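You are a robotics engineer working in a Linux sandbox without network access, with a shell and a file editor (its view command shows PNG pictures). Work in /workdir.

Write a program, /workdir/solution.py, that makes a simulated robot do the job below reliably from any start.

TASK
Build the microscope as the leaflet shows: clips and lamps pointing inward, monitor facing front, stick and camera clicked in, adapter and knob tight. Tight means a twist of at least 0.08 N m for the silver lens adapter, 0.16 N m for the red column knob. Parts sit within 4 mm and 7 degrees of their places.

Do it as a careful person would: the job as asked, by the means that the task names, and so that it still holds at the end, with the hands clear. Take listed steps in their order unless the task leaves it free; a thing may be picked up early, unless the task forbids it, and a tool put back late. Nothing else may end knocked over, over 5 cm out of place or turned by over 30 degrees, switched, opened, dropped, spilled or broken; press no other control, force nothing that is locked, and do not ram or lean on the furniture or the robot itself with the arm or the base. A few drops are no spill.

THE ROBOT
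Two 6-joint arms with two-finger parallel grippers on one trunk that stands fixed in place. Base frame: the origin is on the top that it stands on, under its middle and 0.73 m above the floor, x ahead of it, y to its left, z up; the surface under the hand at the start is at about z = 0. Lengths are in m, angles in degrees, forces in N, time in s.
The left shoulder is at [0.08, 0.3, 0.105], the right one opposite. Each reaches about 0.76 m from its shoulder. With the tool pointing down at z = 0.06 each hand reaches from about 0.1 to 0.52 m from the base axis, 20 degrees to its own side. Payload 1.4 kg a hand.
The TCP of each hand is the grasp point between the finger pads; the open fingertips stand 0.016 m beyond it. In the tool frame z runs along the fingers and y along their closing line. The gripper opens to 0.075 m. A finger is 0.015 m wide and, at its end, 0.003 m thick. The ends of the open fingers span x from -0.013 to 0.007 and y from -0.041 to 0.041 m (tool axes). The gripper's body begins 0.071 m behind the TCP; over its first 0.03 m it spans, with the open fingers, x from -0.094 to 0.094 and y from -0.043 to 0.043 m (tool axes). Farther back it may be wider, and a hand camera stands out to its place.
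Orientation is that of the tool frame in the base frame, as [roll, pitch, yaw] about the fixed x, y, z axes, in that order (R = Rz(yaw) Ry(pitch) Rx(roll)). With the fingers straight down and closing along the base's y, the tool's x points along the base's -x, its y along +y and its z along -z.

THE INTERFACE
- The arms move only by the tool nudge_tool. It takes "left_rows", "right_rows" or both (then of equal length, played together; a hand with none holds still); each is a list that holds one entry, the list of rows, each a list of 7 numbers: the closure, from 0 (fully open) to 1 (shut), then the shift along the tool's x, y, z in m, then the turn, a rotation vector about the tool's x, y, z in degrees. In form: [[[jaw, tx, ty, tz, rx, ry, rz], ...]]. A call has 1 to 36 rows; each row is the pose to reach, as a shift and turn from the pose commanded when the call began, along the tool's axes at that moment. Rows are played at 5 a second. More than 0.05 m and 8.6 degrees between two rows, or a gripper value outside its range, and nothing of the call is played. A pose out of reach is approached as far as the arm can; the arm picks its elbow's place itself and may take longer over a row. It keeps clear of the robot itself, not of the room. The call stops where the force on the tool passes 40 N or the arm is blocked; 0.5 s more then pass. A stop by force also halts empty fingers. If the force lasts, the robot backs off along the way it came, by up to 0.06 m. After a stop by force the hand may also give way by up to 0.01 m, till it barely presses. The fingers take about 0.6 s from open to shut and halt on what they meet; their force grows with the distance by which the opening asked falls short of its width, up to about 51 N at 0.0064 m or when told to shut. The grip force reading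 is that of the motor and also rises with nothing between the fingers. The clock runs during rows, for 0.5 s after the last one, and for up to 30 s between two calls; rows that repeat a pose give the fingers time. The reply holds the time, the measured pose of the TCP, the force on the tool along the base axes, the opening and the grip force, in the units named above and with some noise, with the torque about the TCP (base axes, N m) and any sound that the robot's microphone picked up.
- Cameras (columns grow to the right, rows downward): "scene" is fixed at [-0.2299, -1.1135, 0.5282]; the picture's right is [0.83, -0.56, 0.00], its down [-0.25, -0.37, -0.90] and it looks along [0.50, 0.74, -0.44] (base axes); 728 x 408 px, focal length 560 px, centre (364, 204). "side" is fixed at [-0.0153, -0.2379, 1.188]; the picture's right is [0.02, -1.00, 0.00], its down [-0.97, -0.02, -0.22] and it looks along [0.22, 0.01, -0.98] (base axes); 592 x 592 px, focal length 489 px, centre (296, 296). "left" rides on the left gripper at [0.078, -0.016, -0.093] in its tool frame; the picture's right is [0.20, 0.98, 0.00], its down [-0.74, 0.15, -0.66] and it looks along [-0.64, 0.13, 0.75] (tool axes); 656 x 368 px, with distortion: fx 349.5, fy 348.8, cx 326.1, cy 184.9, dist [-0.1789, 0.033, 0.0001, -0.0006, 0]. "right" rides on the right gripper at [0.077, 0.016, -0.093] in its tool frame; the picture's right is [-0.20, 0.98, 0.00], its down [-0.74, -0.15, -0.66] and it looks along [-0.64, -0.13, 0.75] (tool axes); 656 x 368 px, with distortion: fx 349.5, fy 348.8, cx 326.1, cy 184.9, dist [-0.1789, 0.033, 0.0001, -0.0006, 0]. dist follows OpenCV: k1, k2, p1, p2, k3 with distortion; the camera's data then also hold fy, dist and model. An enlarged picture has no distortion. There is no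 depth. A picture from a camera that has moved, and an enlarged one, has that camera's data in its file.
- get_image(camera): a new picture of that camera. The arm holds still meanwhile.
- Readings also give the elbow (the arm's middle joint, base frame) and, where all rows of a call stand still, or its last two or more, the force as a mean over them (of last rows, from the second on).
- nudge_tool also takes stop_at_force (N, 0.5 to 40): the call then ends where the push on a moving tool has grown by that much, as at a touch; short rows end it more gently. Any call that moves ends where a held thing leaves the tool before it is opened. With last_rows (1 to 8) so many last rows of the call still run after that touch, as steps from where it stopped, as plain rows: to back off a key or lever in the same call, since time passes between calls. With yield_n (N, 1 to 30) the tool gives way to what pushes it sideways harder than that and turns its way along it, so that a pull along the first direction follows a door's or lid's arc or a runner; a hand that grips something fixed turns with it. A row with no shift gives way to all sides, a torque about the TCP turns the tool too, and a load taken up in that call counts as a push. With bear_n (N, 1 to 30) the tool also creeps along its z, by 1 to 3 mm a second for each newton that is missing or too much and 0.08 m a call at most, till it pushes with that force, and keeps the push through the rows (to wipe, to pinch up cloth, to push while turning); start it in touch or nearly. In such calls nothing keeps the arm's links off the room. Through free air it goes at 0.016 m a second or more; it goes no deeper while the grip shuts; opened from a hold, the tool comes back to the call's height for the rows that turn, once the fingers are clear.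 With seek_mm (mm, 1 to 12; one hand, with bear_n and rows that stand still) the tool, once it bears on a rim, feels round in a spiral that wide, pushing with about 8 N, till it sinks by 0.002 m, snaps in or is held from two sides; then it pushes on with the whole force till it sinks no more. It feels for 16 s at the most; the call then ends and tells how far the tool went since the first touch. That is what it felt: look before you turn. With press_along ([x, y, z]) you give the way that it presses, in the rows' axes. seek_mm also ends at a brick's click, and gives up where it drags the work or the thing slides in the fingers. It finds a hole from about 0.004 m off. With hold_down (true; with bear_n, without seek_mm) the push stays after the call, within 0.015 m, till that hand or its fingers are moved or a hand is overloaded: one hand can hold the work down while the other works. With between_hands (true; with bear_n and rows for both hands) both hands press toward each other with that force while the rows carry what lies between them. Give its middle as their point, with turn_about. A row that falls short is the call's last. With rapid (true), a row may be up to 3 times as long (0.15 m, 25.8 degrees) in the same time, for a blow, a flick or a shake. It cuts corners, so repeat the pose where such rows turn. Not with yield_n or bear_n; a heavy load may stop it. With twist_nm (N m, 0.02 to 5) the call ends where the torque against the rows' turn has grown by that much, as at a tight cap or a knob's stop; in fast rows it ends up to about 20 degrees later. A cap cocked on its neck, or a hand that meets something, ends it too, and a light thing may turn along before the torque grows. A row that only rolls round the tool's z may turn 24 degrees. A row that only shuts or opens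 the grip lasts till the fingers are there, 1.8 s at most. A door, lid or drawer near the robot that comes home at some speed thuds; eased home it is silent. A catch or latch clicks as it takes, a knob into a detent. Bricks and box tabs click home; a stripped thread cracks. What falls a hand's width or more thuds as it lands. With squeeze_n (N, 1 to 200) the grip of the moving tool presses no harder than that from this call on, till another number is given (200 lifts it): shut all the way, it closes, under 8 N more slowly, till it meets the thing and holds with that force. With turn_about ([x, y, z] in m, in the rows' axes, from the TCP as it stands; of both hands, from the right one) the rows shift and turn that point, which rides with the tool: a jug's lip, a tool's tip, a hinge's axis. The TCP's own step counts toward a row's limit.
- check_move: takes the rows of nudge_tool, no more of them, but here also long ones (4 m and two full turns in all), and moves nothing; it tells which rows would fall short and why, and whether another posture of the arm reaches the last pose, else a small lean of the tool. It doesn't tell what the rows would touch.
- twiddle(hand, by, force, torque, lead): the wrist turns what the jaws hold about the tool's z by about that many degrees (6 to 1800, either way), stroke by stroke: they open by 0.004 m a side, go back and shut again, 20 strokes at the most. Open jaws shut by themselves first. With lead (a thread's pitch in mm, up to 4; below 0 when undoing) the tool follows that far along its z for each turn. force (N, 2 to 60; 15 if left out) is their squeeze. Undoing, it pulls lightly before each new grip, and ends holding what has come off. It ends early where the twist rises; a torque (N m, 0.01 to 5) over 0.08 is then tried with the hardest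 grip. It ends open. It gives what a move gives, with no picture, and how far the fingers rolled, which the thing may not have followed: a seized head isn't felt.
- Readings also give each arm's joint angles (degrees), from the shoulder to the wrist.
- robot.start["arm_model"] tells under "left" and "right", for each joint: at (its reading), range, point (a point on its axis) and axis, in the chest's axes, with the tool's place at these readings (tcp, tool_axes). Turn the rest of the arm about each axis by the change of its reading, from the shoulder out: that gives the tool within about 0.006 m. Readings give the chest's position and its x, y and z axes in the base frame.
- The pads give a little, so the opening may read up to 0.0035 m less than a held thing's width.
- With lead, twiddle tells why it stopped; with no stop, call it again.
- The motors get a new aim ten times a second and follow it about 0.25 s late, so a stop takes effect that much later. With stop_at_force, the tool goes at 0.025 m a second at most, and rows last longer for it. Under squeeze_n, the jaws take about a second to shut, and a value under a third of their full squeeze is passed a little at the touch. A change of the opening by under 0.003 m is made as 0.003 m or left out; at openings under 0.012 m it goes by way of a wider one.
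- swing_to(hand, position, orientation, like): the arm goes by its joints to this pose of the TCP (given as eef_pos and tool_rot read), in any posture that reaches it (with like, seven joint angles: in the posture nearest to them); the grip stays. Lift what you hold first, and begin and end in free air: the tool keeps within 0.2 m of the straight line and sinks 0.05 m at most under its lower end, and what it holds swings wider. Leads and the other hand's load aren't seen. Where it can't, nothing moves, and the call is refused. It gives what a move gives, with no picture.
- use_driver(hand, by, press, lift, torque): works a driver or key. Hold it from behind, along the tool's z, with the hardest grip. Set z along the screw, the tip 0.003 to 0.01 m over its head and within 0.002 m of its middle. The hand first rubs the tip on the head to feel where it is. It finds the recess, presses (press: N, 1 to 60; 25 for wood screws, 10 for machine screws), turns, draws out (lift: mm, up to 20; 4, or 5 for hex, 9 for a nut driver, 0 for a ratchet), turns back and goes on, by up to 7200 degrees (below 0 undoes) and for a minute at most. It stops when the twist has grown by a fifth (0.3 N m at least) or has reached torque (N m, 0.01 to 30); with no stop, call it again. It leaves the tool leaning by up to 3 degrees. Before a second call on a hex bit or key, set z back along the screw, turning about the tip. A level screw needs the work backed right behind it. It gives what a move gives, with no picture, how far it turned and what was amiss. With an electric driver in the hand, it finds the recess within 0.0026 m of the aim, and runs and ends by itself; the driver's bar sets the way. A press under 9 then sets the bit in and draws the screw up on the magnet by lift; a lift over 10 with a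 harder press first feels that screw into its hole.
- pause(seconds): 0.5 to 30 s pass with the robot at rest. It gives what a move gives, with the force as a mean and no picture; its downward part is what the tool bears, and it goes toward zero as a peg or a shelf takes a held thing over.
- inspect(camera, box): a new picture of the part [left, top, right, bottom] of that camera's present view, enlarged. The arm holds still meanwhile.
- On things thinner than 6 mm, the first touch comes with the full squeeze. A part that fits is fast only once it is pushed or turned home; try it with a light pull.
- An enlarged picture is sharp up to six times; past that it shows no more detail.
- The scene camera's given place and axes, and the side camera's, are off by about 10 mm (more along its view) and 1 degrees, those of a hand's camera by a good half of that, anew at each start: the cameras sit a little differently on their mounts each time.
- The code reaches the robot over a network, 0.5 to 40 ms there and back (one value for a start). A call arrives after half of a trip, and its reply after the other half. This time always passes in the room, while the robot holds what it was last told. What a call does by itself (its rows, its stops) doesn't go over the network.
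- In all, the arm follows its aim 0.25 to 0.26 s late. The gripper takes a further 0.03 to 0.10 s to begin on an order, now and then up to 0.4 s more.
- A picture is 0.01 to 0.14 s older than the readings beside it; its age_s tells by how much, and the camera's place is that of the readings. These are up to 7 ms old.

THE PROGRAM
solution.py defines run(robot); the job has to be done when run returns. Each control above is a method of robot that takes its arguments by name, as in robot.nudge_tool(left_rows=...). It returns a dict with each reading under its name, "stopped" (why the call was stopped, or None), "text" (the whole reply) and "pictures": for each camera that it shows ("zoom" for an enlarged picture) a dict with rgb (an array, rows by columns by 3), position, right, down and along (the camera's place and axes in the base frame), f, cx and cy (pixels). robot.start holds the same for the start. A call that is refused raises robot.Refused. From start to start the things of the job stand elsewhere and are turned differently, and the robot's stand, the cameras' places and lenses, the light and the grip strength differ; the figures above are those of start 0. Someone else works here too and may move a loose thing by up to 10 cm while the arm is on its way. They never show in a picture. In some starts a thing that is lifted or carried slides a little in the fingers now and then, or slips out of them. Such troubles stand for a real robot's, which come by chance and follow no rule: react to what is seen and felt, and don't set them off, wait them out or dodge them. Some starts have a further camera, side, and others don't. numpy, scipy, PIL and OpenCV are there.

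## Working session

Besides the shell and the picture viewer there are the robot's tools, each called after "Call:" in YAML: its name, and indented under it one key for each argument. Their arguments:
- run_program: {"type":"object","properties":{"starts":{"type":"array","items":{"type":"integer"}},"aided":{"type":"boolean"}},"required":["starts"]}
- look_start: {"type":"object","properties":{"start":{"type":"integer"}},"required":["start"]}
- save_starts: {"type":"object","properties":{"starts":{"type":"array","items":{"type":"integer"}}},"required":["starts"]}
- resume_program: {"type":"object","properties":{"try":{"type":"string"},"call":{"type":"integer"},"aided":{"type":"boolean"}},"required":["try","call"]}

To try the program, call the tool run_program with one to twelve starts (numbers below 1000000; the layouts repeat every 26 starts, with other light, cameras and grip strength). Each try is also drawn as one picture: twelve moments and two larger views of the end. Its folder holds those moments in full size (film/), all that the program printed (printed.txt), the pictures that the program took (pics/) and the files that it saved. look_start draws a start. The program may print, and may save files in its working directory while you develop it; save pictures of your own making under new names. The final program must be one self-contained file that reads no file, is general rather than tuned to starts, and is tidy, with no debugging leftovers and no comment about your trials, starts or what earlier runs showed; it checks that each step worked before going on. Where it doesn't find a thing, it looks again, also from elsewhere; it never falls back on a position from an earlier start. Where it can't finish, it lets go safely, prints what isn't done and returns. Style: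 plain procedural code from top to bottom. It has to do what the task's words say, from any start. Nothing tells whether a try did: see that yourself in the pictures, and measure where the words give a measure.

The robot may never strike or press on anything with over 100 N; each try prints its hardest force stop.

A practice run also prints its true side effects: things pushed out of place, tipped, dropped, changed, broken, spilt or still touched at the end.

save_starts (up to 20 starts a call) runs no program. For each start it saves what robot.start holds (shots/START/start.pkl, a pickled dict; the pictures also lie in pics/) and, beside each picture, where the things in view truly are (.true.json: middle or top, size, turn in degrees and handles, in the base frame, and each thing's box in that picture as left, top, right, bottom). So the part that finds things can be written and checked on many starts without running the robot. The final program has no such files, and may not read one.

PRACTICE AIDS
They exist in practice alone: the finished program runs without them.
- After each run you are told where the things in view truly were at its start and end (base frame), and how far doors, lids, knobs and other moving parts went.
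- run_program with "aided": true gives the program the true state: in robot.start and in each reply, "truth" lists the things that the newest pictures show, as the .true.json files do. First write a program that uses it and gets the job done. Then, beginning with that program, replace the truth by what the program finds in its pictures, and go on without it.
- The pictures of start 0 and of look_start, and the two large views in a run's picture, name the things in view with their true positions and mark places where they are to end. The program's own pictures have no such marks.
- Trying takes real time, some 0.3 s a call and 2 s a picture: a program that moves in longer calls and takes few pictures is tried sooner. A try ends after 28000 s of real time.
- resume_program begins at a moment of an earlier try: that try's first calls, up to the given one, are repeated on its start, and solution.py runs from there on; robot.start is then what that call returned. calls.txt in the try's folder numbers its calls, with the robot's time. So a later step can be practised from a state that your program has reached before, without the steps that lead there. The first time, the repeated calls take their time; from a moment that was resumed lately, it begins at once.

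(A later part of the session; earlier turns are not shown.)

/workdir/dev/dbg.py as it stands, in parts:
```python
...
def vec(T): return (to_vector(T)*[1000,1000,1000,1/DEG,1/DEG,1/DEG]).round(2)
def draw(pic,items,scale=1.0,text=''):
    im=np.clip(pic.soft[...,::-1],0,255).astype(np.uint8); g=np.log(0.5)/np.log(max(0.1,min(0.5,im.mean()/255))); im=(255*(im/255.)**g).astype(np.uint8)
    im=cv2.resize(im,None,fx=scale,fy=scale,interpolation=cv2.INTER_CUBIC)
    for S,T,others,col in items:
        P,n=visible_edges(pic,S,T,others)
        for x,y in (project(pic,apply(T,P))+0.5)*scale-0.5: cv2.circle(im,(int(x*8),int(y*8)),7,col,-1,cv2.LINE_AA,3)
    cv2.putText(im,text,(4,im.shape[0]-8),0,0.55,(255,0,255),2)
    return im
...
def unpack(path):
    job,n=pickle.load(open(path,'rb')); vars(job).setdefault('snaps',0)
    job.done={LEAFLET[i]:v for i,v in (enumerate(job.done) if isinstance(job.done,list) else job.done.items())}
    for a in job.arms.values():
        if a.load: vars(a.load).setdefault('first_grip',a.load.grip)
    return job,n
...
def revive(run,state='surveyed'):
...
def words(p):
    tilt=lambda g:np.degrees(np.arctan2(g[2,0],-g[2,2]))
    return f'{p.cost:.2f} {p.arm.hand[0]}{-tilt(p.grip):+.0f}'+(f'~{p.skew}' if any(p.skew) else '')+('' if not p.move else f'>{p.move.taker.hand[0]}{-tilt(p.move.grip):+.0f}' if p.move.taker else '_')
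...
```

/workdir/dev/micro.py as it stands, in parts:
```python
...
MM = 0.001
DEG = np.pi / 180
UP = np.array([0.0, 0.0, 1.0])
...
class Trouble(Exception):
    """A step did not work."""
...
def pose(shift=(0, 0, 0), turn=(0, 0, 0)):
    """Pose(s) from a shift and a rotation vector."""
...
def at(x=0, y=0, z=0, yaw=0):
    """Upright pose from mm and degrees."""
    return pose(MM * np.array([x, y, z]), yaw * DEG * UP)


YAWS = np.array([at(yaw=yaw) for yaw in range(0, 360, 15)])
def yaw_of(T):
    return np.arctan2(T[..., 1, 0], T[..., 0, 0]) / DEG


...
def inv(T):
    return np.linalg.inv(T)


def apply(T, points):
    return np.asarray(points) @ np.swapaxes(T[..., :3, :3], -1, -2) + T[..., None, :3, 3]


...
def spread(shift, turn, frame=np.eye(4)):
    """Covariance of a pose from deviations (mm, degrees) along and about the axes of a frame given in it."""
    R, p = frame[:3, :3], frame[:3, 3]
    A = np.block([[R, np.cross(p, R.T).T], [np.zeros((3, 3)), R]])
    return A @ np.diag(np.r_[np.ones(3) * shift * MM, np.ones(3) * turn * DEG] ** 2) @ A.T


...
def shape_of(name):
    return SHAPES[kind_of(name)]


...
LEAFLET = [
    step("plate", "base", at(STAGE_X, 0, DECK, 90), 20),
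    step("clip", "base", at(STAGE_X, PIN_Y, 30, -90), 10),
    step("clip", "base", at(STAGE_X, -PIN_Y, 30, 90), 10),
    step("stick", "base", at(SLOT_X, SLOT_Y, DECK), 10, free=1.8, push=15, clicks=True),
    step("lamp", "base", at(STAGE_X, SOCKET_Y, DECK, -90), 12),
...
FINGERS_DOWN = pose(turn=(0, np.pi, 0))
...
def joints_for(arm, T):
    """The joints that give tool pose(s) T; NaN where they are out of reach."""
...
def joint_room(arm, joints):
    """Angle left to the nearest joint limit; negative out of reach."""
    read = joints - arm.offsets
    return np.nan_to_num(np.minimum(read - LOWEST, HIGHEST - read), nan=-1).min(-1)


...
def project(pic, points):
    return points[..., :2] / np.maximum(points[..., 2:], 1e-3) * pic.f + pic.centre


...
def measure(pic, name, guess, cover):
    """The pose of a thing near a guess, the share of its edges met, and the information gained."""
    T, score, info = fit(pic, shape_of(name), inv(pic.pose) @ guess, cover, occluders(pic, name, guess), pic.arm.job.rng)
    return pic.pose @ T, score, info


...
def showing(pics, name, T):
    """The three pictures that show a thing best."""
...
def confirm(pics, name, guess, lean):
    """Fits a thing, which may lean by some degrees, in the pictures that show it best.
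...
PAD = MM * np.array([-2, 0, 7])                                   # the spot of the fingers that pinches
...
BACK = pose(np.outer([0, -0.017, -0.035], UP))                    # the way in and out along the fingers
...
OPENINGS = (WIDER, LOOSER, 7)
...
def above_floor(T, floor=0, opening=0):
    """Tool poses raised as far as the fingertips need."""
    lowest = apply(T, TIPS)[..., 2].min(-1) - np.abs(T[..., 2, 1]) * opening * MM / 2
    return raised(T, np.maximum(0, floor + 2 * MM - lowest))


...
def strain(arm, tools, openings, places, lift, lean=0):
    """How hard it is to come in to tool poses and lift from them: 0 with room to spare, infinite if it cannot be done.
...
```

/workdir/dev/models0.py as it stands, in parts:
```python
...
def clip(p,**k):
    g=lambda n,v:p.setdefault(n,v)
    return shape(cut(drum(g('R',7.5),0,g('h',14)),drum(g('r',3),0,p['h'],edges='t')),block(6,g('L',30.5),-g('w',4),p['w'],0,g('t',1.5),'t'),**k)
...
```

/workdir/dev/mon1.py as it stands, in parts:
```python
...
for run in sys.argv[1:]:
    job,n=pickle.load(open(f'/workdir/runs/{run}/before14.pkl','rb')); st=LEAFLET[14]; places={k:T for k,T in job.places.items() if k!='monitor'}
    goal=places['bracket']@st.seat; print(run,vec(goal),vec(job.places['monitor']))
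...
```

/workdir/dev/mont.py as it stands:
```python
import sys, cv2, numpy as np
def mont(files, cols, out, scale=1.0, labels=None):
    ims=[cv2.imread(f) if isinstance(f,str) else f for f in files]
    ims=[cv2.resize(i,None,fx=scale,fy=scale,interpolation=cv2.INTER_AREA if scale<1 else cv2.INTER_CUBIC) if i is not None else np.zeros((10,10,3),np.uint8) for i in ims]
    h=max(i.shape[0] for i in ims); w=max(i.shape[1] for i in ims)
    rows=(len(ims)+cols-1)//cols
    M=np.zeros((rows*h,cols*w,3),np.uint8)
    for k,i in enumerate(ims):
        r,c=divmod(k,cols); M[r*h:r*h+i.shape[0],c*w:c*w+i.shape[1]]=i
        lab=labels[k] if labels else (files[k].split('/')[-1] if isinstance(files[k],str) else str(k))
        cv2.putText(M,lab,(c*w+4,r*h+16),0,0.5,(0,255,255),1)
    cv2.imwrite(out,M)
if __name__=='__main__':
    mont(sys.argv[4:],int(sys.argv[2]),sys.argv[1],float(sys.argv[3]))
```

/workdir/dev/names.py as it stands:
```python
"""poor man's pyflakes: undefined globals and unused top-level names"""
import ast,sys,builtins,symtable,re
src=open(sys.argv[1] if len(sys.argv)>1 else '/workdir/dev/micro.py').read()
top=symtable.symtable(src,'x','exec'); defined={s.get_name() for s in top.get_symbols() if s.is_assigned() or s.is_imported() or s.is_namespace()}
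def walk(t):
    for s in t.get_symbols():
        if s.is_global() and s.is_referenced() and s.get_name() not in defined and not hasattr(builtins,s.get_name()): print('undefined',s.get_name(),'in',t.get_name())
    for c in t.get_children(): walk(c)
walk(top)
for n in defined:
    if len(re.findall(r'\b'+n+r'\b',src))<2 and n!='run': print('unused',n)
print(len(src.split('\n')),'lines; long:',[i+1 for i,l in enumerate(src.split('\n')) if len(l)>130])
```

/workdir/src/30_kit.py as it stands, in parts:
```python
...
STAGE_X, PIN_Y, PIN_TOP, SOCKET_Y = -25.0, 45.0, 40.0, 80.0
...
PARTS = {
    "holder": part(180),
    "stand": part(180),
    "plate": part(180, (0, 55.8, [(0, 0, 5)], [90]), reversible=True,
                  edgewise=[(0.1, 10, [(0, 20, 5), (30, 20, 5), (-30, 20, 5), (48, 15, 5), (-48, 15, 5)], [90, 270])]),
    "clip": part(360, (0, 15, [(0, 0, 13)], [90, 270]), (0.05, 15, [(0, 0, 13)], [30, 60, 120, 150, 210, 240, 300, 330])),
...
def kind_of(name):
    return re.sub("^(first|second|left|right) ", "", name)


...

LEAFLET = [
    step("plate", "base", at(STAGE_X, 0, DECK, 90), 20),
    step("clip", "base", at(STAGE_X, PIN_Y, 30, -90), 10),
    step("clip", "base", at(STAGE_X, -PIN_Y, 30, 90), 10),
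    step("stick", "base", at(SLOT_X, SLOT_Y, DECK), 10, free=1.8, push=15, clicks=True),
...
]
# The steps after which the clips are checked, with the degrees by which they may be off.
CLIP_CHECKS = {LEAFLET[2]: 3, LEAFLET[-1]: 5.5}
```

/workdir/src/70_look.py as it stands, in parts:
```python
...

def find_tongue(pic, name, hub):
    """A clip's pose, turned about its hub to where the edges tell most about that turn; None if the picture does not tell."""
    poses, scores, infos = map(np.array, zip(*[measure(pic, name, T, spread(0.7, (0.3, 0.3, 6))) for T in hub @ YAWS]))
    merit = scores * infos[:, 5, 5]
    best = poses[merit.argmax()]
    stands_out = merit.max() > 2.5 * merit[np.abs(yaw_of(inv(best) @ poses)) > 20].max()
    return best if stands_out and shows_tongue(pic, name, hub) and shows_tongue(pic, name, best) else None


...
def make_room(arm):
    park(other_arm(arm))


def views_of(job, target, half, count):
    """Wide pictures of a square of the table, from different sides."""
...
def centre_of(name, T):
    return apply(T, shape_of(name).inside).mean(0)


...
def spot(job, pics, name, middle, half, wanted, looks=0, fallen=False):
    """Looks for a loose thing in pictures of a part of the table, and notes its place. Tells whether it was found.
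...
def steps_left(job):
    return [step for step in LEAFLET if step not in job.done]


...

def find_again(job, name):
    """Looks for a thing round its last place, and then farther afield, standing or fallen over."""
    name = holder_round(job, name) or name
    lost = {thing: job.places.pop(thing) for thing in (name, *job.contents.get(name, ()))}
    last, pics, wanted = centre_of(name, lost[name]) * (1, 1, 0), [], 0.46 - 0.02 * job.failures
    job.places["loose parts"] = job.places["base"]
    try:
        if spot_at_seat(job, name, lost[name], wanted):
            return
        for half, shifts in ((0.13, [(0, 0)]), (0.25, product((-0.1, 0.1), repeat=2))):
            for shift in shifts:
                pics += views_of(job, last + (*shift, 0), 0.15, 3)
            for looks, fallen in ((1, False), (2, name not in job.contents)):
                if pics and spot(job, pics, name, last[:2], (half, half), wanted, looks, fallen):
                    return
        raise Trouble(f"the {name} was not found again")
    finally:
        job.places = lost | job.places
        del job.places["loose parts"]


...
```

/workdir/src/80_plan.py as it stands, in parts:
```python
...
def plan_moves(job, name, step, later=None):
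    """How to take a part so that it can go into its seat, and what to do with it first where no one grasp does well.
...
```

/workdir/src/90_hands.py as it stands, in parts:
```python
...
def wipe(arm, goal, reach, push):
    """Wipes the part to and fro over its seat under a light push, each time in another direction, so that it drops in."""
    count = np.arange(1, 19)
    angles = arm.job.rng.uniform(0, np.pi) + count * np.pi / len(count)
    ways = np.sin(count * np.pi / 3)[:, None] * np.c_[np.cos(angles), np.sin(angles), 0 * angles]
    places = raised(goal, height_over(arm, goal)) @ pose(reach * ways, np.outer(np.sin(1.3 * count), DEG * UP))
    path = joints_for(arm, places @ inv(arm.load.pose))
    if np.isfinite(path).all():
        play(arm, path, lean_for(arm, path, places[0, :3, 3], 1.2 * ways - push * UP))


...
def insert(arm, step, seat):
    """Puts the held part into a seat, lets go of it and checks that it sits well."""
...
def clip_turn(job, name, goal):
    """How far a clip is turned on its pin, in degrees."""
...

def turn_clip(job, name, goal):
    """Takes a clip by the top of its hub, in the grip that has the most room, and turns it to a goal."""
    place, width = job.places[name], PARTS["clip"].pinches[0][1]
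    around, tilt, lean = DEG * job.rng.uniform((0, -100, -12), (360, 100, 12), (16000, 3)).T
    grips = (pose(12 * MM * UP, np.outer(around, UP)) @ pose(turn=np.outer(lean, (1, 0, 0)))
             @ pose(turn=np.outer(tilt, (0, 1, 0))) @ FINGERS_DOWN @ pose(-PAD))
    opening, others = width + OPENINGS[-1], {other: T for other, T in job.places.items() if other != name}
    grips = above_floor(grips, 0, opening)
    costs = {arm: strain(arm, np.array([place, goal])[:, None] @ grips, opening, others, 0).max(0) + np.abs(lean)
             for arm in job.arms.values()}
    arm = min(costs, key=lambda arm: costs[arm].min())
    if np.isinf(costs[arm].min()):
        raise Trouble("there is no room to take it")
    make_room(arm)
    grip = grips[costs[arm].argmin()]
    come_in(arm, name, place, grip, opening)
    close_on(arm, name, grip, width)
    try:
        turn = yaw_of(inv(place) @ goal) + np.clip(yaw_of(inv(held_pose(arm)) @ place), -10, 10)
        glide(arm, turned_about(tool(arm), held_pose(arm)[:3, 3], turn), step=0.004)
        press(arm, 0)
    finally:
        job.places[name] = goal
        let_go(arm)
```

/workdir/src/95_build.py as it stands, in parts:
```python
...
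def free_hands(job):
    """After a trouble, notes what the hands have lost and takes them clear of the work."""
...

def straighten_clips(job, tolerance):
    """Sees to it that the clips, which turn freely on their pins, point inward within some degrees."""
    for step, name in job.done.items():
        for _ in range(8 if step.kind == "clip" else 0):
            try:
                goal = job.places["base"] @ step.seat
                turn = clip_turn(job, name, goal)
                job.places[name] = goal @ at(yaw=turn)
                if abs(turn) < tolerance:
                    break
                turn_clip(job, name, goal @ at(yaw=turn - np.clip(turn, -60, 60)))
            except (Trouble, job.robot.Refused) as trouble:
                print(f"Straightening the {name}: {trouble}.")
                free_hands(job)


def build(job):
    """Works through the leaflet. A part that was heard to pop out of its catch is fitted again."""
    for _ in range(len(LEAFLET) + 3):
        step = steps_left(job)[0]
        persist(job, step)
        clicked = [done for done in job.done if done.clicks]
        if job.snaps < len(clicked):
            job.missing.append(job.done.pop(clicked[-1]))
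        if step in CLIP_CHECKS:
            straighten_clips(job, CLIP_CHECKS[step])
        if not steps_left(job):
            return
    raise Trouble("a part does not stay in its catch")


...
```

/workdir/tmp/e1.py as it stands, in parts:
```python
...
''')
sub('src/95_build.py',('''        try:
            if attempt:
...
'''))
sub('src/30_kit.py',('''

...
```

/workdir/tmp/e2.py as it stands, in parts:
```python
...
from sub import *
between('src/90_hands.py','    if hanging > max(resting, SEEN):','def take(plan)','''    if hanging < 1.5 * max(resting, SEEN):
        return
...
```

```bash
cd /workdir; sed -n '/^def lean_for/,/^def /p;/^def play(/,/^def paced/p;/^def set_jaw/,/^def /p' src/*.py | cut -c1-150
```

```text
def lean_for(arm, joints, point, force):
    """How far the aim has to lie beyond the joints to push with a force at a point."""
    return (jacobian(arm, joints, point)[..., :3] @ np.asarray(force)[..., None])[..., 0] / STIFFNESS


def present_lean(arm, reply):
def play(arm, path, lean=0, **options):
    """Plays rows of true joints. Each joint's aim is led by its dead band in the way that it moves, and by lean."""
    band = dead_band(arm, path[-1])
    lead, last, aims = np.clip(arm.aim - arm.read, -band, band), arm.read, [arm.aim]
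    for joints, extra in zip(read_joints(arm, np.array(path)), np.broadcast_to(lean, np.shape(path))):
        lead, last = np.clip(lead + 4 * (joints - last), -band, band), joints
        aims += list(joint_line(arm, aims[-1], np.clip(joints + lead + extra, LOWEST, HIGHEST), 0.04))
    for first in range(1, len(aims), 36):
        steps = to_vector(inv(tool_pose(arm.stated, arm.aim)) @ tool_pose(arm.stated, np.array(aims[first:first + 36])))
        reply = send(arm, [[1 - arm.jaw / FULL_OPENING, *step[:3], *step[3:] / DEG] for step in steps], **options)
        if reply["stopped"] or "out of reach" in reply["text"]:
            arm.aim = arm.read if reply["stopped"] else arm.read + present_lean(arm, reply)
            break
        arm.aim = aims[first + len(steps) - 1]
    return reply


def play_freely(arm, path):
    """Plays rows that should touch nothing. There the aim can be no farther off than the joints' friction explains."""
    if play(arm, path)["stopped"]:
        raise Trouble("the arm was stopped on its way")
    band = 1.5 * dead_band(arm, arm.joints)
    arm.aim = arm.read + np.clip(arm.aim - arm.read, -band, band)


def set_jaw(arm, opening, **options):
def set_jaw(arm, opening, **options):
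    """Moves the fingers alone."""
    """Moves the fingers alone."""
    if opening == arm.jaw and not options:
    if opening == arm.jaw and not options:
        return
        return
    arm.jaw = float(np.clip(opening, 0, FULL_OPENING))
    arm.jaw = float(np.clip(opening, 0, FULL_OPENING))
    row = [1 - arm.jaw / FULL_OPENING, 0, 0, 0, 0, 0, 0]
    row = [1 - arm.jaw / FULL_OPENING, 0, 0, 0, 0, 0, 0]
    send(arm, [row] * 3, **options)
    send(arm, [row] * 3, **options)




def joint_line(arm, start, goal, step=0.03):
def joint_line(arm, start, goal, step=0.03):
    """Rows from start to goal, straight in the joints."""
    T = tool_pose(arm, np.linspace(start, goal, 9))
    moves = to_vector(inv(T[:-1]) @ T[1:])
    longest = max(np.linalg.norm(moves[:, :3], axis=1).max() / step, np.linalg.norm(moves[:, 3:], axis=1).max() / (3.5 * step))
    return np.linspace(start, goal, 2 + int(8 * longest))[1:]


def nearest_joints(arm, T, start):
    """The joints within the limits that come nearest to a tool pose; the tool leans sooner than it leaves its place."""
    exact = joints_for(arm, T)
    if joint_room(arm, exact) > 0:
        return exact
    low, high = LOWEST + arm.offsets + DEG, HIGHEST + arm.offsets - DEG
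    return least_squares(lambda joints: to_vector(inv(T) @ tool_pose(arm, joints)) * (1, 1, 1, 0.02, 0.02, 0.02) / MM,
                         np.clip(start, low, high), bounds=(low, high), max_nfev=15).x


def straight_line(arm, goal, step=0.01):
    """Rows that take the tool straight to a pose, or as near as the joints allow."""
    start = tool(arm)
    move = to_vector(inv(start) @ goal)
    count = 1 + int(max(np.linalg.norm(move[:3]) / step, np.linalg.norm(move[3:]) / (5 * step)))
    path = [arm.joints]
    for T in start @ from_vector(np.linspace(0 * move, move, count + 1)[1:]):
        path.append(nearest_joints(arm, T, path[-1]))
    return np.array(path[1:])


def glide(arm, goal, step=0.01, within=None):
    """Goes straight to a near pose and, given a tolerance in mm, corrects until the tool is that near.

    The joints of a stretched arm stick and jump, so the tolerance grows with each correction."""
    if np.linalg.norm((goal - tool(arm))[:3, 3]) > 0.15:
        raise Trouble("the hand is far from its place")
    for count in range(11):
        play_freely(arm, straight_line(arm, goal, step))
        miss = to_vector(inv(tool(arm)) @ goal)
        if not within or np.linalg.norm(miss * [1, 1, 1, 0.06, 0.06, 0.06]) < (within + 0.07 * count ** 2) * MM:
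            return
    if np.linalg.norm(miss[:3]) > (7 + within) * MM:
        raise Trouble("the hand does not get to its place")


def obstacles(arm):
    return {name: T for name, T in arm.job.places.items() if not (arm.load and name == arm.load.name)}


def room_at(arm, joints):
    return clearance(arm, joints, arm.opening, obstacles(arm), arm.load, beside=other_arm(arm).joints)


def route(arm, goal, widening=0.03):
    """Corners of a free way to the goal's joints, well over the table, found by growing a tree from either end; or None."""
    if not np.isfinite(goal).all():
        raise Trouble("a pose is out of reach")
    rng, ends = arm.job.rng, np.array([arm.joints, goal])
    at_ends = room_at(arm, ends)

    def free(a, b):
        path = joint_line(arm, a, b, 0.012)
        from_ends = np.linalg.norm(path[:, None] - ends, axis=-1)
        wanted = np.minimum(0.015, (at_ends - 1.5 * MM + widening * from_ends).min(1))
        return (room_at(arm, path) > wanted).all()

    def above(end):
        centres, radii = placed_balls(arm, end, arm.opening, arm.load)
        missing = CRUISING_HEIGHT - (centres[:, 2] - radii).min()
        higher = nearest_joints(arm, raised(tool_pose(arm, end), missing), end) if missing > 0.01 else end
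        return [end, higher] if missing > 0.01 and swing_is_safe(higher) and free(end, higher) else [end]

    leaving, arriving = above(ends[0]), above(ends[1])[::-1]
    if free(leaving[-1], arriving[0]):
        return leaving[1:] + arriving
    trees = [[leaving[-1:]], [arriving[:1]]]
    for trial in range(600):
        mine, theirs = trees[trial % 2], trees[1 - trial % 2]
        branch = mine[rng.integers(len(mine))]
        pull = rng.uniform() * (theirs[0][0] - branch[-1]) * rng.integers(2)
        corner = branch[-1] + pull + 0.6 * rng.uniform(0.25, 1) ** 2 * (rng.normal(size=6) * 0.6 - [0, 0.5, 0.5, 0, 0, 0])
        corner = np.clip(corner, LOWEST + arm.offsets + 3 * DEG, HIGHEST + arm.offsets - 3 * DEG)
        if swing_is_safe(corner) and free(branch[-1], corner):
            mine.append(branch + [corner])
            for other in sorted(theirs, key=lambda b: np.linalg.norm(b[-1] - corner))[:2]:
                if free(corner, other[-1]):
                    way = (mine[-1] + other[::-1])[::1 if trial % 2 == 0 else -1]
                    for i in range(len(way) - 2, 0, -1):
                        if free(way[i - 1], way[i + 1]):
                            del way[i]
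                    return leaving[1:] + way[1:-1] + arriving
    return route(arm, goal, widening / 3) if widening > 0.005 else None


def paced_line(arm, start, goal):
```

```bash
cd /workdir/dev; cat > tc.py <<'E'
from dbg import *
LOW,HIGH=np.array([0,-100,-12,9,-4,5]),np.array([360,100,12,13,2,12])
def make(P,opening):
    around,tilt,lean=P[:,:3].T*DEG
    g=(pose(np.outer(P[:,3],MM*UP), np.outer(around, UP)) @ pose(turn=np.outer(lean, (1, 0, 0))) @ pose(turn=np.outer(tilt, (0, 1, 0))) @ FINGERS_DOWN @ pose(-MM*np.c_[P[:,4],0*lean,P[:,5]]))
    return above_floor(g,0,opening)
def room(job,name,turn,opening=22):
    step=[s for s,v in job.done.items() if v==name][0]
    goal=job.places['base']@step.seat; place=goal@at(yaw=turn)
    others={o:T for o,T in job.places.items() if o!=name}; out=[]
    for arm in job.arms.values():
        job.failures=8; t=time.time()
        P=job.rng.uniform(LOW,HIGH,(2500,6)); hist=[]
        for r in range(4):
            c=strain(arm, place @ make(P,opening), opening, others, 0)
            o=np.argsort(c)[:12]; best=P[o[0]]; hist.append(f'{1-np.sqrt(c[o[0]]/1.5):.2f}({np.isfinite(c).sum()})')
            P=np.vstack([P[o],np.repeat(P[o],25,0)+job.rng.normal(size=(300,6))*(HIGH-LOW)*[.02,.025,.2,.2,.2,.2]*0.7**r]); P[:,1:]=np.clip(P[:,1:],LOW[1:],HIGH[1:])
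        q=joints_for(arm,place@make(best[None],opening)[0]@BACK)
        print('  ',name,arm.hand,hist,best.round(0),'jr',(joint_room(arm,q)/DEG).round(0),f'{time.time()-t:.0f}s',flush=True)
for run in sys.argv[1:]:
        job,n=unpack(f'/workdir/runs/{run}/before14.pkl'); print(run,vec(job.places['base'])[:2])
        job.places['monitor']=job.places['bracket']@LEAFLET[14].seat
        for name,t_ in ((job.done[LEAFLET[1]],-7),(job.done[LEAFLET[2]],7)): room(job,name,t_)
E
(timeout 70 python3 -u tc.py 042_start161 042_start167 042_start159 > /tmp/o1 2>&1 &) ; timeout 70 python3 -u tc.py 042_start151 042_start157 2>&1 | cut -c1-200; sleep 8; cut -c1-200 /tmp/o1
```

```text
042_start151 [317.54 -70.41]
   first clip left ['0.71(78)', '1.00(225)', '1.00(295)', '1.00(309)'] [283.  45.  -2.  13.  -4.  12.] jr [13. 16. 19.] 2s
   first clip right ['0.91(40)', '1.00(204)', '1.00(285)', '1.00(305)'] [268.  25.   8.  10.   1.   7.] jr [11. 12. 14.] 2s
   second clip left ['1.00(14)', '1.00(142)', '1.00(270)', '1.00(293)'] [89. 26. -7. 13. -1. 11.] jr [13. 10.  5.] 2s
   second clip right ['0.75(49)', '1.00(235)', '1.00(284)', '1.00(307)'] [72. 43.  3. 13. -2. 12.] jr [12. 15. 19.] 2s
042_start157 [264.75 180.05]
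   first clip left ['0.63(67)', '0.69(185)', '0.81(278)', '1.00(304)'] [296.  45.   4.  13.  -1.  12.] jr [13. 17. 20.] 2s
   first clip right ['-inf(0)', '-inf(0)', '-inf(0)', '-inf(0)'] [155. -27.  -5.  11.  -2.   8.] jr [17. 18. 18.] 1s
   second clip left ['0.44(49)', '1.00(174)', '1.00(269)', '1.00(297)'] [ 91.  23. -10.  10.   0.  11.] jr [16. 18. 21.] 2s
   second clip right ['0.55(25)', '0.75(176)', '1.00(258)', '1.00(274)'] [ 88.  27. -12.  12.  -3.  11.] jr [14. 15. 16.] 2s
042_start161 [ 316.52 -270.19]
   second clip left ['0.69(42)', '0.94(232)', '0.94(277)', '0.98(264)'] [275.  24.   8.  12.   1.   9.] jr [ 9.  9. 10.] 1s
   second clip right ['0.42(42)', '0.42(182)', '0.61(229)', '0.64(240)'] [258.  44.   2.  11.   2.  12.] jr [ 5. 11. 17.] 2s
   first clip left ['-inf(0)', '-inf(0)', '-inf(0)', '-inf(0)'] [155.  34.   5.  11.  -0.  11.] jr [-57. -57. -57.] 0s
   first clip right ['0.05(32)', '0.16(167)', '0.17(280)', '0.18(304)'] [173.  38.  -6.  12.  -4.  12.] jr [13.  9.  5.] 2s
042_start167 [ 315.55 -320.78]
   second clip left ['0.66(26)', '0.73(240)', '0.81(293)', '0.84(309)'] [367. -59.   0.  10.   1.  11.] jr [52. 56. 60.] 1s
   second clip right ['0.18(41)', '0.38(163)', '0.38(227)', '0.38(244)'] [254.  45.   6.  13.   2.  12.] jr [ 4. 11. 17.] 2s
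   first clip left ['-inf(0)', '-inf(0)', '-inf(0)', '-inf(0)'] [127. -96.  -1.  12.   2.   7.] jr [-57. -57. -57.] 0s
   first clip right ['0.37(48)', '0.58(217)', '0.58(240)', '0.72(249)'] [102.  39.  -3.  10.   2.  12.] jr [ 6. 11. 16.] 2s
042_start159 [ 264.98 -321.74]
   second clip left ['0.57(27)', '0.77(244)', '0.80(298)', '0.85(310)'] [  8. -59.  -0.  11.  -2.   7.] jr [60. 64. 67.] 1s
   second clip right ['0.28(34)', '0.28(182)', '0.33(248)', '0.38(281)'] [169.   1.  -6.  10.  -4.   7.] jr [30. 26. 21.] 2s
   first clip left ['-inf(0)', '-inf(0)', '-inf(0)', '-inf(0)'] [145.  29.  -5.   9.  -4.   6.] jr [-57. -57. -57.] 0s
   first clip right ['0.80(43)', '0.86(222)', '0.95(259)', '1.00(289)'] [94. 32. -9. 12.  1. 12.] jr [ 8. 13. 18.] 2s
```

```bash
cd /workdir/dev; cat > tf.py <<'E'
from dbg import *
job,P,get=revive('042_start176','trouble200'); name='second clip'
FLIP=at(0,0,7)@pose(turn=(np.pi,0,0))@at(0,0,-7)
T=pose((0.3965,-0.1007,0.020),-124*DEG*UP)
ns=[n for n in P if 213<n<=225]; pics=[get(n) for n in ns]; print(ns)
ims=[]
for tag,G in (('up',T),('flip',T@FLIP)):
    R,s=confirm(pics,name,G,12); print(tag,vec(R),round(s,2),[round(measure(p,name,R,spread(2,1))[1],2) for p in showing(pics,name,G)])
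    for p in showing(pics,name,G): 
        x,y=project(p,apply(inv(p.pose)@R,[(0.01,0,0.007)]))[0].astype(int); im=draw(p,[(shape_of(name),inv(p.pose)@R,[],(0,255,255))],3); im=np.pad(im,((200,200),(200,200),(0,0)))[3*y+50:3*y+350,3*x+50:3*x+350]; ims.append(im)
cv2.imwrite('/tmp/a.jpg',np.vstack([np.hstack(ims[:len(ims)//2]),np.hstack(ims[len(ims)//2:])]))
def tong(pic,hub):
    out=[]
    for H in (hub,hub@FLIP):
        poses, scores, infos = map(np.array, zip(*[measure(pic, name, T, spread(0.7, (0.3, 0.3, 6))) for T in H @ YAWS]))
        merit=scores*infos[:,5,5]; i=merit.argmax(); out.append(f'{merit[i]:.0f} s={scores[i]:.2f} (max {scores.max():.2f}) y={yaw_of(poses[i]):.0f}')
    return out
for p in showing(pics,name,T): print(p.n,tong(p,measure(p,name,T,spread(2,1))[0]))
seat=job.places['base']@LEAFLET[2].seat
for n in (229,231): p=get(n); print(n,tong(p,measure(p,name,T,spread(2,1))[0]))
for n in (297,301,304,308,326,331,348,373,389,414,417): p=get(n); print(n,tong(p,measure(p,name,seat,spread(2,1))[0]))
name='first clip';seat=job.places['base']@LEAFLET[1].seat
for n in (185,299): p=get(n); print('upright',n,tong(p,measure(p,name,seat,spread(2,1))[0]))
name='second clip'
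for n in (190,192,195): p=get(n); print('upright',n,tong(p,measure(p,name,p.places[name],spread(3,1))[0]))
E
timeout 100 python3 -u tf.py 2>&1 | cut -c1-200
```

```text
[215, 217, 219, 221, 223, 225]
up [ 395.24 -102.33   19.38   -7.46   -0.71 -123.96] 0.5 [0.39, 0.65, 0.46]
flip [ 396.88 -100.9    32.56   84.94 -158.56    1.76] 0.58 [0.51, 0.65, 0.64]
215 ['313 s=0.42 (max 0.46) y=-64', '542 s=0.55 (max 0.55) y=-124']
225 ['3077 s=0.59 (max 0.59) y=-125', '3039 s=0.65 (max 0.65) y=-124']
219 ['76 s=0.50 (max 0.50) y=26', '282 s=0.63 (max 0.63) y=-124']
229 ['981 s=0.68 (max 0.74) y=129', '4897 s=0.74 (max 0.74) y=-125']
231 ['943 s=0.62 (max 0.73) y=87', '3538 s=0.57 (max 0.73) y=-64']
297 ['4517 s=0.71 (max 0.71) y=-29', '77817 s=0.73 (max 0.73) y=143']
301 ['1892 s=0.40 (max 0.45) y=133', '5988 s=0.57 (max 0.57) y=141']
304 ['1785 s=0.40 (max 0.46) y=133', '9478 s=0.55 (max 0.55) y=141']
308 ['4379 s=0.39 (max 0.40) y=137', '30150 s=0.66 (max 0.66) y=143']
326 ['2314 s=0.48 (max 0.52) y=16', '3427 s=0.46 (max 0.46) y=71']
331 ['6664 s=0.49 (max 0.49) y=72', '24745 s=0.65 (max 0.65) y=74']
348 ['5520 s=0.44 (max 0.44) y=96', '25665 s=0.63 (max 0.63) y=103']
373 ['5106 s=0.42 (max 0.45) y=126', '6286 s=0.58 (max 0.58) y=121']
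389 ['4026 s=0.45 (max 0.45) y=1', '14889 s=0.60 (max 0.61) y=-5']
414 ['3450 s=0.45 (max 0.45) y=-27', '10942 s=0.56 (max 0.56) y=-22']
417 ['3689 s=0.45 (max 0.50) y=-26', '18654 s=0.66 (max 0.66) y=-21']
upright 185 ['23973 s=0.66 (max 0.66) y=-92', '5907 s=0.53 (max 0.56) y=-96']
upright 299 ['19870 s=0.73 (max 0.73) y=-93', '3330 s=0.43 (max 0.63) y=149']
upright 190 ['9044 s=0.55 (max 0.55) y=-90', '2275 s=0.51 (max 0.51) y=-105']
upright 192 ['10182 s=0.56 (max 0.57) y=-90', '2889 s=0.50 (max 0.52) y=-105']
upright 195 ['45674 s=0.63 (max 0.63) y=-91', '15586 s=0.35 (max 0.49) y=-92']
```

```bash
cd /workdir/dev; cat > tf2.py <<'E'
from dbg import *
job,n=unpack('/workdir/runs/042_start176/before2.pkl'); name='second clip'
FLIP=at(0,0,7)@pose(turn=(np.pi,0,0))@at(0,0,-7)
for T in (pose((0.3965,-0.1007,0.020),-124*DEG*UP),pose((0.30,0.10,0.0),-100*DEG*UP)):
  for f in (1,3):
    job.places[name]=T@FLIP; job.failures=f; t=time.time()
    p=plan_moves(job,name,LEAFLET[2]); print(f,words(p) if np.isfinite(p.cost) else 'inf',round(time.time()-t),flush=True)
E
timeout 100 python3 -u tf2.py 2>&1 | cut -c1-200; sed -n 110,200p ../src/80_plan.py; sed -n '/^def views_of/,/^def /p' ../src/70_look.py
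```

```text
1 inf 43
3 5.57 r+150~(21, -14)>l+54 46
        best, moves = found[giver.hand] = np.full(len(give.poses), np.inf), np.full(len(give.poses), None)
        giving = np.full((len(meetings), len(best)), np.nan)
        hands = [hand_balls(giver.hand, width, grip) for width, grip in zip(give.widths, give.poses)]
        chosen = [j for j in np.argsort(after + job.rng.uniform(0, 0.1, len(after)))[:16] if np.isfinite(after[j])]
        for j, turn in product(chosen, symmetries(name)[::max(1, len(symmetries(name)) // 4)]):
            grip, width = turn @ take.poses[j], take.widths[j]
            receiving = strain(taker, meetings @ grip, width + WIDER, places, 0.02)
            new = (receiving < 0.3) & np.isnan(giving[:, 0])
            giving[new] = strain(giver, meetings[new, None] @ give.poses, give.widths + WIDER, places, 0.02)
            both = np.nan_to_num(giving, nan=np.inf, posinf=np.inf) + receiving[:, None] + after[j] + EXTRA_MOVE
            centres, radii = hand_balls(taker.hand, width, grip)
            for i in np.flatnonzero(both.min(0) < np.minimum(best, costs[giver.hand])):
                gap = (cdist(hands[i][0], centres) - hands[i][1][:, None] - radii).min()
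                cost = both[:, i].min() + strain_of(gap / (10 * MM))
                if cost < best[i]:
                    best[i] = cost
                    moves[i] = Record(taker=taker, grip=grip, width=width, place=meetings[both[:, i].argmin()])
    return found


def resting_places(job, name, places):
    """Up to ten spots where a part can stand, each as its poses at all yaws and which of them are free."""
    if kind_of(name) in PEGS:
        return [(places["holder"] @ CONTENTS["holder"][name] @ YAWS, np.arange(0, 360, 15) % PEGS[kind_of(name)] == 0)]
    spots = [job.places[name][:3, 3] * (1, 1, 0), *job.rng.uniform((0.18, -0.65, 0), (0.45, 0.6, 0), (150, 3))]
    options = ((pose(spot) @ YAWS, has_room(name, pose(spot) @ YAWS, places, 0.025)) for spot in spots)
    return list(islice((option for option in options if option[1].mean() > 0.25), 10))


def by_resting(job, name, grips, costs, places, later):
    """The same for putting the part down, to be taken anew when things stand at their later places."""
    found = {hand: (np.full(len(g.poses), np.inf), np.full(len(g.poses), None)) for hand, g in grips.items()}
    alike = len(symmetries(name))
    for rests, free in resting_places(job, name, places):
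        retaking = {hand: strain_on_table(job.arms[hand], rests, g, later) for hand, g in grips.items()}
        after = np.min([(retaking[hand] + costs[hand] + g.costs / 5).min(1) for hand, g in grips.items()], 0)
        after = np.where(free, np.tile(after.reshape(alike, -1).min(0), alike), np.inf)
        for hand, (best, moves) in found.items():
            putting = retaking[hand] if later is places else strain_on_table(job.arms[hand], rests, grips[hand], places)
            total = putting + after[:, None] + EXTRA_MOVE
            for i in np.flatnonzero(total.min(0) < best):
                best[i], moves[i] = total[:, i].min(), Record(taker=None, place=rests[total[:, i].argmin()])
    return found


def arm_holding(job, name):
    return next((arm for arm in job.arms.values() if arm.load and arm.load.name == name), None)


def strain_to_take(job, name, grips, places, skews=((0, 0),)):
    """For each hand the cost of each grip on a lying part, by skew, by the part's turn and by grip."""
    rests, others = places[name] @ symmetries(name), {other: T for other, T in places.items() if other != name}
    floor = floor_under(name, places[name])
    return {hand: np.array([strain_on_table(job.arms[hand], rests, g, others, *skew, floor) for skew in skews]) + g.costs / 5
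            for hand, g in grips.items()}


def skews_for(job, name, grips):
    """The twists and leans worth trying on a part: none while a plain grip does well, or where it stands on a peg."""
    if holder_round(job, name) and kind_of(name) in PEGS:
        return [(0, 0)]
    awkward = min(costs.min() for costs in strain_to_take(job, name, grips, job.places).values()) > 1
    twists = (0, 7, -7, 14, -14, 21, -21) if name == "monitor" or (awkward and PARTS[kind_of(name)].turn) else (0,)
    return list(product(twists, (0, 7, -7, 14, -14) if awkward else (0,)))


def plan_moves(job, name, step, later=None):
    """How to take a part so that it can go into its seat, and what to do with it first where no one grasp does well.

    Given the places that things will have later, the plan is to put the part down where it will be easy to take."""
    places = {other: T for other, T in job.places.items() if other != name}
    then = {other: T for other, T in later.items() if other != name} if later else places
    arm, turns = arm_holding(job, name), symmetries(name)
    grips = {hand: grips_for(kind_of(name), hand, not arm and has_fallen(job, name)) for hand in job.arms}
    skews = [(0, 0)] if arm else skews_for(job, name, grips)
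    if arm:
        g = grips[arm.hand]
        grips[arm.hand] = Record(poses=np.r_[[arm.load.grip], g.poses], widths=np.r_[arm.load.width, g.widths],
                                 costs=np.r_[0, g.costs])
        taking = {arm.hand: np.r_[0, g.costs + np.inf][None, None]}
    else:
        taking = {hand: each + job.rng.uniform(0, 0.1 * job.failures, each.shape)
                  for hand, each in strain_to_take(job, name, grips, job.places, skews).items()}
    goals = then[step.parent] @ step.seats
    costs = {hand: strain_at_goal(job.arms[hand], goals, g.poses, g.widths, step, then).min(0) + g.costs
             for hand, g in grips.items()}
    moves = {hand: np.full(len(g.poses), None) for hand, g in grips.items()}
    for count in range(1, 5):
        least = min((taking[hand] + costs[hand]).min() for hand in taking)
        if not later and least < 0.2 + EXTRA_MOVE * (1 if count < 3 else 2.6):
            break
def views_of(job, target, half, count):
    """Wide pictures of a square of the table, from different sides."""
    by_reach = sorted(job.arms.values(), key=lambda a: abs(np.linalg.norm(target - SHOULDERS[a.hand]) - 0.33))
    for arm, far in zip(by_reach * 2, (0.48, 0.48, 0.7, 0.7)):
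        make_room(arm)
        options = viewpoints(arm, target, 0.3, far)
        if len(options) > 5:
            break
    else:
        return []
    ways = camera_pose(arm, options)[:, :3, 3] - target
    ways /= np.linalg.norm(ways, axis=1, keepdims=True)
    merit, pics = ways[:, 2].copy(), []
    for _ in range(count):
        best = np.argmax(merit - 0.05 * np.abs(options - arm.joints).max(1))
        travel(arm, options[best])
        set_jaw(arm, 0)
        pics.append(photograph(arm, target + half * np.array([(1, 1, 0), (1, -1, 0), (-1, 1, 0), (-1, -1, 0)])))
        pics[-1].news = news_in(pics[-1])
        merit -= np.maximum(0, 0.6 - np.linalg.norm(ways - ways[best], axis=1))
    return pics


def find_mount(arm):
```

```bash
cd /workdir; cat > /tmp/ed.py <<'E'
import sys; sys.path.insert(0,'dev'); from sub import *
sub('src/30_kit.py',
('at(STAGE_X, PIN_Y, 30, -90), 10)','at(STAGE_X, PIN_Y, 30, -90 + CREEP), 10)'),
('at(STAGE_X, -PIN_Y, 30, 90), 10)','at(STAGE_X, -PIN_Y, 30, 90 - CREEP), 10)'),
('LEAFLET = [\n','CREEP = 2.5                                                       # degrees that loose clips are set back against jolts\nLEAFLET = [\n'),
('''# The steps after which the clips are checked, with the degrees by which they may be off.
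CLIP_CHECKS = {LEAFLET[2]: 3, LEAFLET[-1]: 5.5}''','''# The steps after which the clips are checked, with the degrees by which they are to be set back and may be off.
CLIP_CHECKS = {LEAFLET[2]: (CREEP, 3), LEAFLET[-1]: (0, 5.5)}'''))
sub('src/70_look.py',
('''def find_tongue(pic, name, hub):
    """A clip's pose, turned about its hub to where the edges tell most about that turn; None if the picture does not tell."""
    poses, scores, infos = map(np.array, zip(*[measure(pic, name, T, spread(0.7, (0.3, 0.3, 6))) for T in hub @ YAWS]))
    merit = scores * infos[:, 5, 5]
''','''def tongues(pic, name, hub):
    """A clip's poses all round its hub, and how much the edges met tell about the turn of each."""
    poses, scores, infos = map(np.array, zip(*[measure(pic, name, T, spread(0.7, (0.3, 0.3, 6))) for T in hub @ YAWS]))
    return poses, scores * infos[:, 5, 5]


def find_tongue(pic, name, hub):
    """A clip's pose, turned to where its tongue is seen; None if the picture does not tell."""
    poses, merit = tongues(pic, name, hub)
'''),
('''def find_again(job, name):''','''def see_clip_ends(job, name):
    """Looks closely at which end of a clip's hub the tongue is on, and notes the clip as turned over if need be."""
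    over, odds = at(z=14) @ pose(turn=(np.pi, 0, 0)), 1
    for pic in views_of(job, centre_of(name, job.places[name]), 0.04, 3):
        hub = measure(pic, name, job.places[name], spread(3, 2))[0]
        odds *= (tongues(pic, name, hub @ over)[1].max() + 100) / (tongues(pic, name, hub)[1].max() + 100)
    if odds > 4:
        job.places[name] = job.places[name] @ over


def find_again(job, name):'''),
('''                if pics and spot(job, pics, name, last[:2], (half, half), wanted, looks, fallen):
                    return
''','''                if pics and spot(job, pics, name, last[:2], (half, half), wanted, looks, fallen):
                    return see_clip_ends(job, name) if kind_of(name) == "clip" else None
'''))
sub('src/90_hands.py',
('np.outer(np.sin(1.3 * count), DEG * UP))','np.outer(np.sin(count * np.pi * 4 / 9), DEG * UP))'),
('''def turn_clip(job, name, goal):
    """Takes a clip by the top of its hub, in the grip that has the most room, and turns it to a goal."""
    place, width = job.places[name], PARTS["clip"].pinches[0][1]
    around, tilt, lean = DEG * job.rng.uniform((0, -100, -12), (360, 100, 12), (16000, 3)).T
    grips = (pose(12 * MM * UP, np.outer(around, UP)) @ pose(turn=np.outer(lean, (1, 0, 0)))
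             @ pose(turn=np.outer(tilt, (0, 1, 0))) @ FINGERS_DOWN @ pose(-PAD))
    opening, others = width + OPENINGS[-1], {other: T for other, T in job.places.items() if other != name}
    grips = above_floor(grips, 0, opening)
    costs = {arm: strain(arm, np.array([place, goal])[:, None] @ grips, opening, others, 0).max(0) + np.abs(lean)
             for arm in job.arms.values()}
    arm = min(costs, key=lambda arm: costs[arm].min())
    if np.isinf(costs[arm].min()):
        raise Trouble("there is no room to take it")
    make_room(arm)
    grip = grips[costs[arm].argmin()]
''','''def hub_grip(arm, name, goal, opening):
    """The grip on a clip's hub with the most room to turn it to a goal, bred from random ones. Gives its strain, too."""
    job, low, high = arm.job, np.array([-20, -100, -12, -3, 5]), np.array([380, 100, 12, 1, 11])
    ends, others = np.array([job.places[name], goal]), {other: T for other, T in job.places.items() if other != name}
    brood = job.rng.uniform(low, high, (8000, 5))
    for scatter in (0.06, 0.04, 0.02, 0.01):
        around, tilt, lean = DEG * brood[:, :3].T
        grips = (pose(12 * MM * UP, np.outer(around, UP)) @ pose(turn=np.outer(lean, (1, 0, 0)))
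                 @ pose(turn=np.outer(tilt, (0, 1, 0))) @ FINGERS_DOWN @ pose(-MM * np.insert(brood[:, 3:], 1, 0, axis=1)))
        grips = above_floor(grips, 0, opening)
        costs = strain(arm, ends[:, None] @ grips, opening, others, 0).max(0) + np.abs(lean)
        parents = brood[np.argsort(costs)[:15]]
        children = np.repeat(parents, 20, 0) + job.rng.normal(0, scatter * (high - low) * (0.3, 0.4, 3, 3, 3), (300, 5))
        brood = np.vstack([parents, np.clip(children, low, high)])
    return costs.min(), grips[costs.argmin()]


def turn_clip(job, name, goal):
    """Takes a clip by the top of its hub and turns it to a goal."""
    place, width = job.places[name], PARTS["clip"].pinches[0][1]
    opening = width + OPENINGS[-1]
    cost, grip, arm = min(((*hub_grip(arm, name, goal, opening), arm) for arm in job.arms.values()), key=lambda way: way[0])
    if np.isinf(cost):
        raise Trouble("there is no room to take it")
    make_room(arm)
'''))
sub('src/95_build.py',
('''def straighten_clips(job, tolerance):
    """Sees to it that the clips, which turn freely on their pins, point inward within some degrees."""
    for step, name in job.done.items():
        for _ in range(8 if step.kind == "clip" else 0):
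            try:
                goal = job.places["base"] @ step.seat
                turn = clip_turn(job, name, goal)
                job.places[name] = goal @ at(yaw=turn)
                if abs(turn) < tolerance:
                    break
                turn_clip(job, name, goal @ at(yaw=turn - np.clip(turn, -60, 60)))
            except (Trouble, job.robot.Refused) as trouble:
                print(f"Straightening the {name}: {trouble}.")
                free_hands(job)
''','''def straighten_clip(job, step, set_back, tolerance):
    """Sees to it that a clip, which turns freely on its pin, points inward within some degrees. Tells whether it does."""
    name, job.failures = job.done[step], 0
    goal = job.places["base"] @ step.seat @ at(yaw=(set_back - CREEP) * np.sign(step.seat[1, 3]))
    for attempt in range(8):
        try:
            turn = clip_turn(job, name, goal)
            job.places[name] = goal @ at(yaw=turn)
            if abs(turn) < tolerance + 0.2 * attempt:
                return True
            turn_clip(job, name, goal @ at(yaw=turn - np.clip(turn, -60, 60)))
        except (Trouble, job.robot.Refused) as trouble:
            print(f"Straightening the {name}: {trouble}.")
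            job.failures += 1
            free_hands(job)
    return False
'''),
('''        if step in CLIP_CHECKS:
            straighten_clips(job, CLIP_CHECKS[step])
        if not steps_left(job):
            return
''','''        clips = [done for done in job.done if done.kind == "clip" and step in CLIP_CHECKS]
        askew = [job.done[clip] for clip in clips if not straighten_clip(job, clip, *CLIP_CHECKS[step])]
        if not steps_left(job):
            return askew
'''),
('''    """Works through the leaflet. A part that was heard to pop out of its catch is fitted again."""''',
'''    """Works through the leaflet, fitting again what was heard to pop out of its catch. Gives the clips left askew."""'''),
('''        build(job)
        print("The microscope is built.")
''','''        askew = build(job)
        print(f"All is fitted, but not seen to point inward: {', '.join(askew)}." if askew else "The microscope is built.")
'''))
E
python3 /tmp/ed.py; grep -n "^def at" -A4 src/*.py | cut -c1-160; cd dev; sh build.sh; python3 names.py; sed -n '/^def clearance/,/^def /p;/^def distances/,/^def /p' ../src/*.py | cut -c1-150
```

```text
src/10_head.py:49:def at(x=0, y=0, z=0, yaw=0):
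src/10_head.py-50-    """Upright pose from mm and degrees."""
src/10_head.py-51-    return pose(MM * np.array([x, y, z]), yaw * DEG * UP)
src/10_head.py-52-
src/10_head.py-53-
2286 lines; long: []
def distances(points, solids):
    """Signed distance of points from solids whose holes count as filled."""
    nearest = np.full(len(points), np.inf)
    for s in solids:
        frame, half = s.bounds
        p = np.abs(apply(frame, points))
        q = (p if len(half) == 3 else np.c_[np.hypot(p[:, 0], p[:, 1]), p[:, 2]]) - half
        nearest = np.minimum(nearest, np.linalg.norm(np.maximum(q, 0), axis=1) + np.minimum(q.max(1), 0))
    return nearest


# ---------------------------------------------------------------------------------------------------
# The kit. The base's frame lies under its middle, with x toward the column and y to the left.
# ---------------------------------------------------------------------------------------------------

DECK = 20.0                                                       # top of the base
COLUMN_X, COLUMN_TOP, STUD_TOP = 68.6, 188.0, 201.0
STAGE_X, PIN_Y, PIN_TOP, SOCKET_Y = -25.0, 45.0, 40.0, 80.0
SLOT_X, SLOT_Y = 52.0, 62.0
ACROSS = pose(turn=(-90 * DEG, 0, 0))                             # lays a drum along y
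LAMP_HEAD = pose((22 * MM, 0, 68 * MM), (0, 2.24, 0))


def collar(half, height, colour):
def clearance(arm, joints, opening, places, load=None, enough=0.02, beside=None):
    """Free distance round the arm at each row of joints, up to enough. The other arm is at beside, or else parked."""
    if joints.size > 2400:
        return np.concatenate([clearance(arm, half, opening, places, load, enough, beside) for half in np.array_split(joints, 2)])
    centres, radii = placed_balls(arm, joints.reshape(-1, 6), opening, load)
    free = np.full(len(centres), enough)
    low, high = (centres - radii[:, None]).min(1) - enough, (centres + radii[:, None]).max(1) + enough

    def keep_off(box, distance):
        rows = np.flatnonzero(((high > box[0]) & (low < box[1])).all(1))
        inside = (np.abs(centres[rows] - box.mean(0)) < np.ptp(box, axis=0) / 2 + radii[:, None] + enough).all(2)
        row, ball = np.nonzero(inside)
        if len(row):
            np.minimum.at(free, rows[row], distance(centres[rows[row], ball]) - radii[ball])

    for name, T in places.items():
        S = shape_of(name)
        for solids in [S.solids] if S.visible else [[s] for s in S.solids]:
            corners = apply(T, np.vstack([s.corners for s in solids]))
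            keep_off(np.array([corners.min(0), corners.max(0)]), lambda p: distances(apply(inv(T), p), solids))
    other = other_arm(arm)
    theirs, sizes = placed_balls(other, PARKED[other.hand] if beside is None else beside, other.opening)
    sizes = sizes + 0.03 * (arm_balls(other.hand, other.opening)[:, 0] < 3)
    keep_off(np.array([theirs.min(0) - 0.08, theirs.max(0) + 0.08]), lambda p: (cdist(p, theirs) - sizes).min(1))
    return np.minimum(free.reshape(joints.shape[:-1]), own_clearance(arm, joints, opening))


# ---------------------------------------------------------------------------------------------------
# Moving
# ---------------------------------------------------------------------------------------------------

CRUISING_HEIGHT = 0.11                                            # over the tallest loose part


def read_pose(reply, hand):
```

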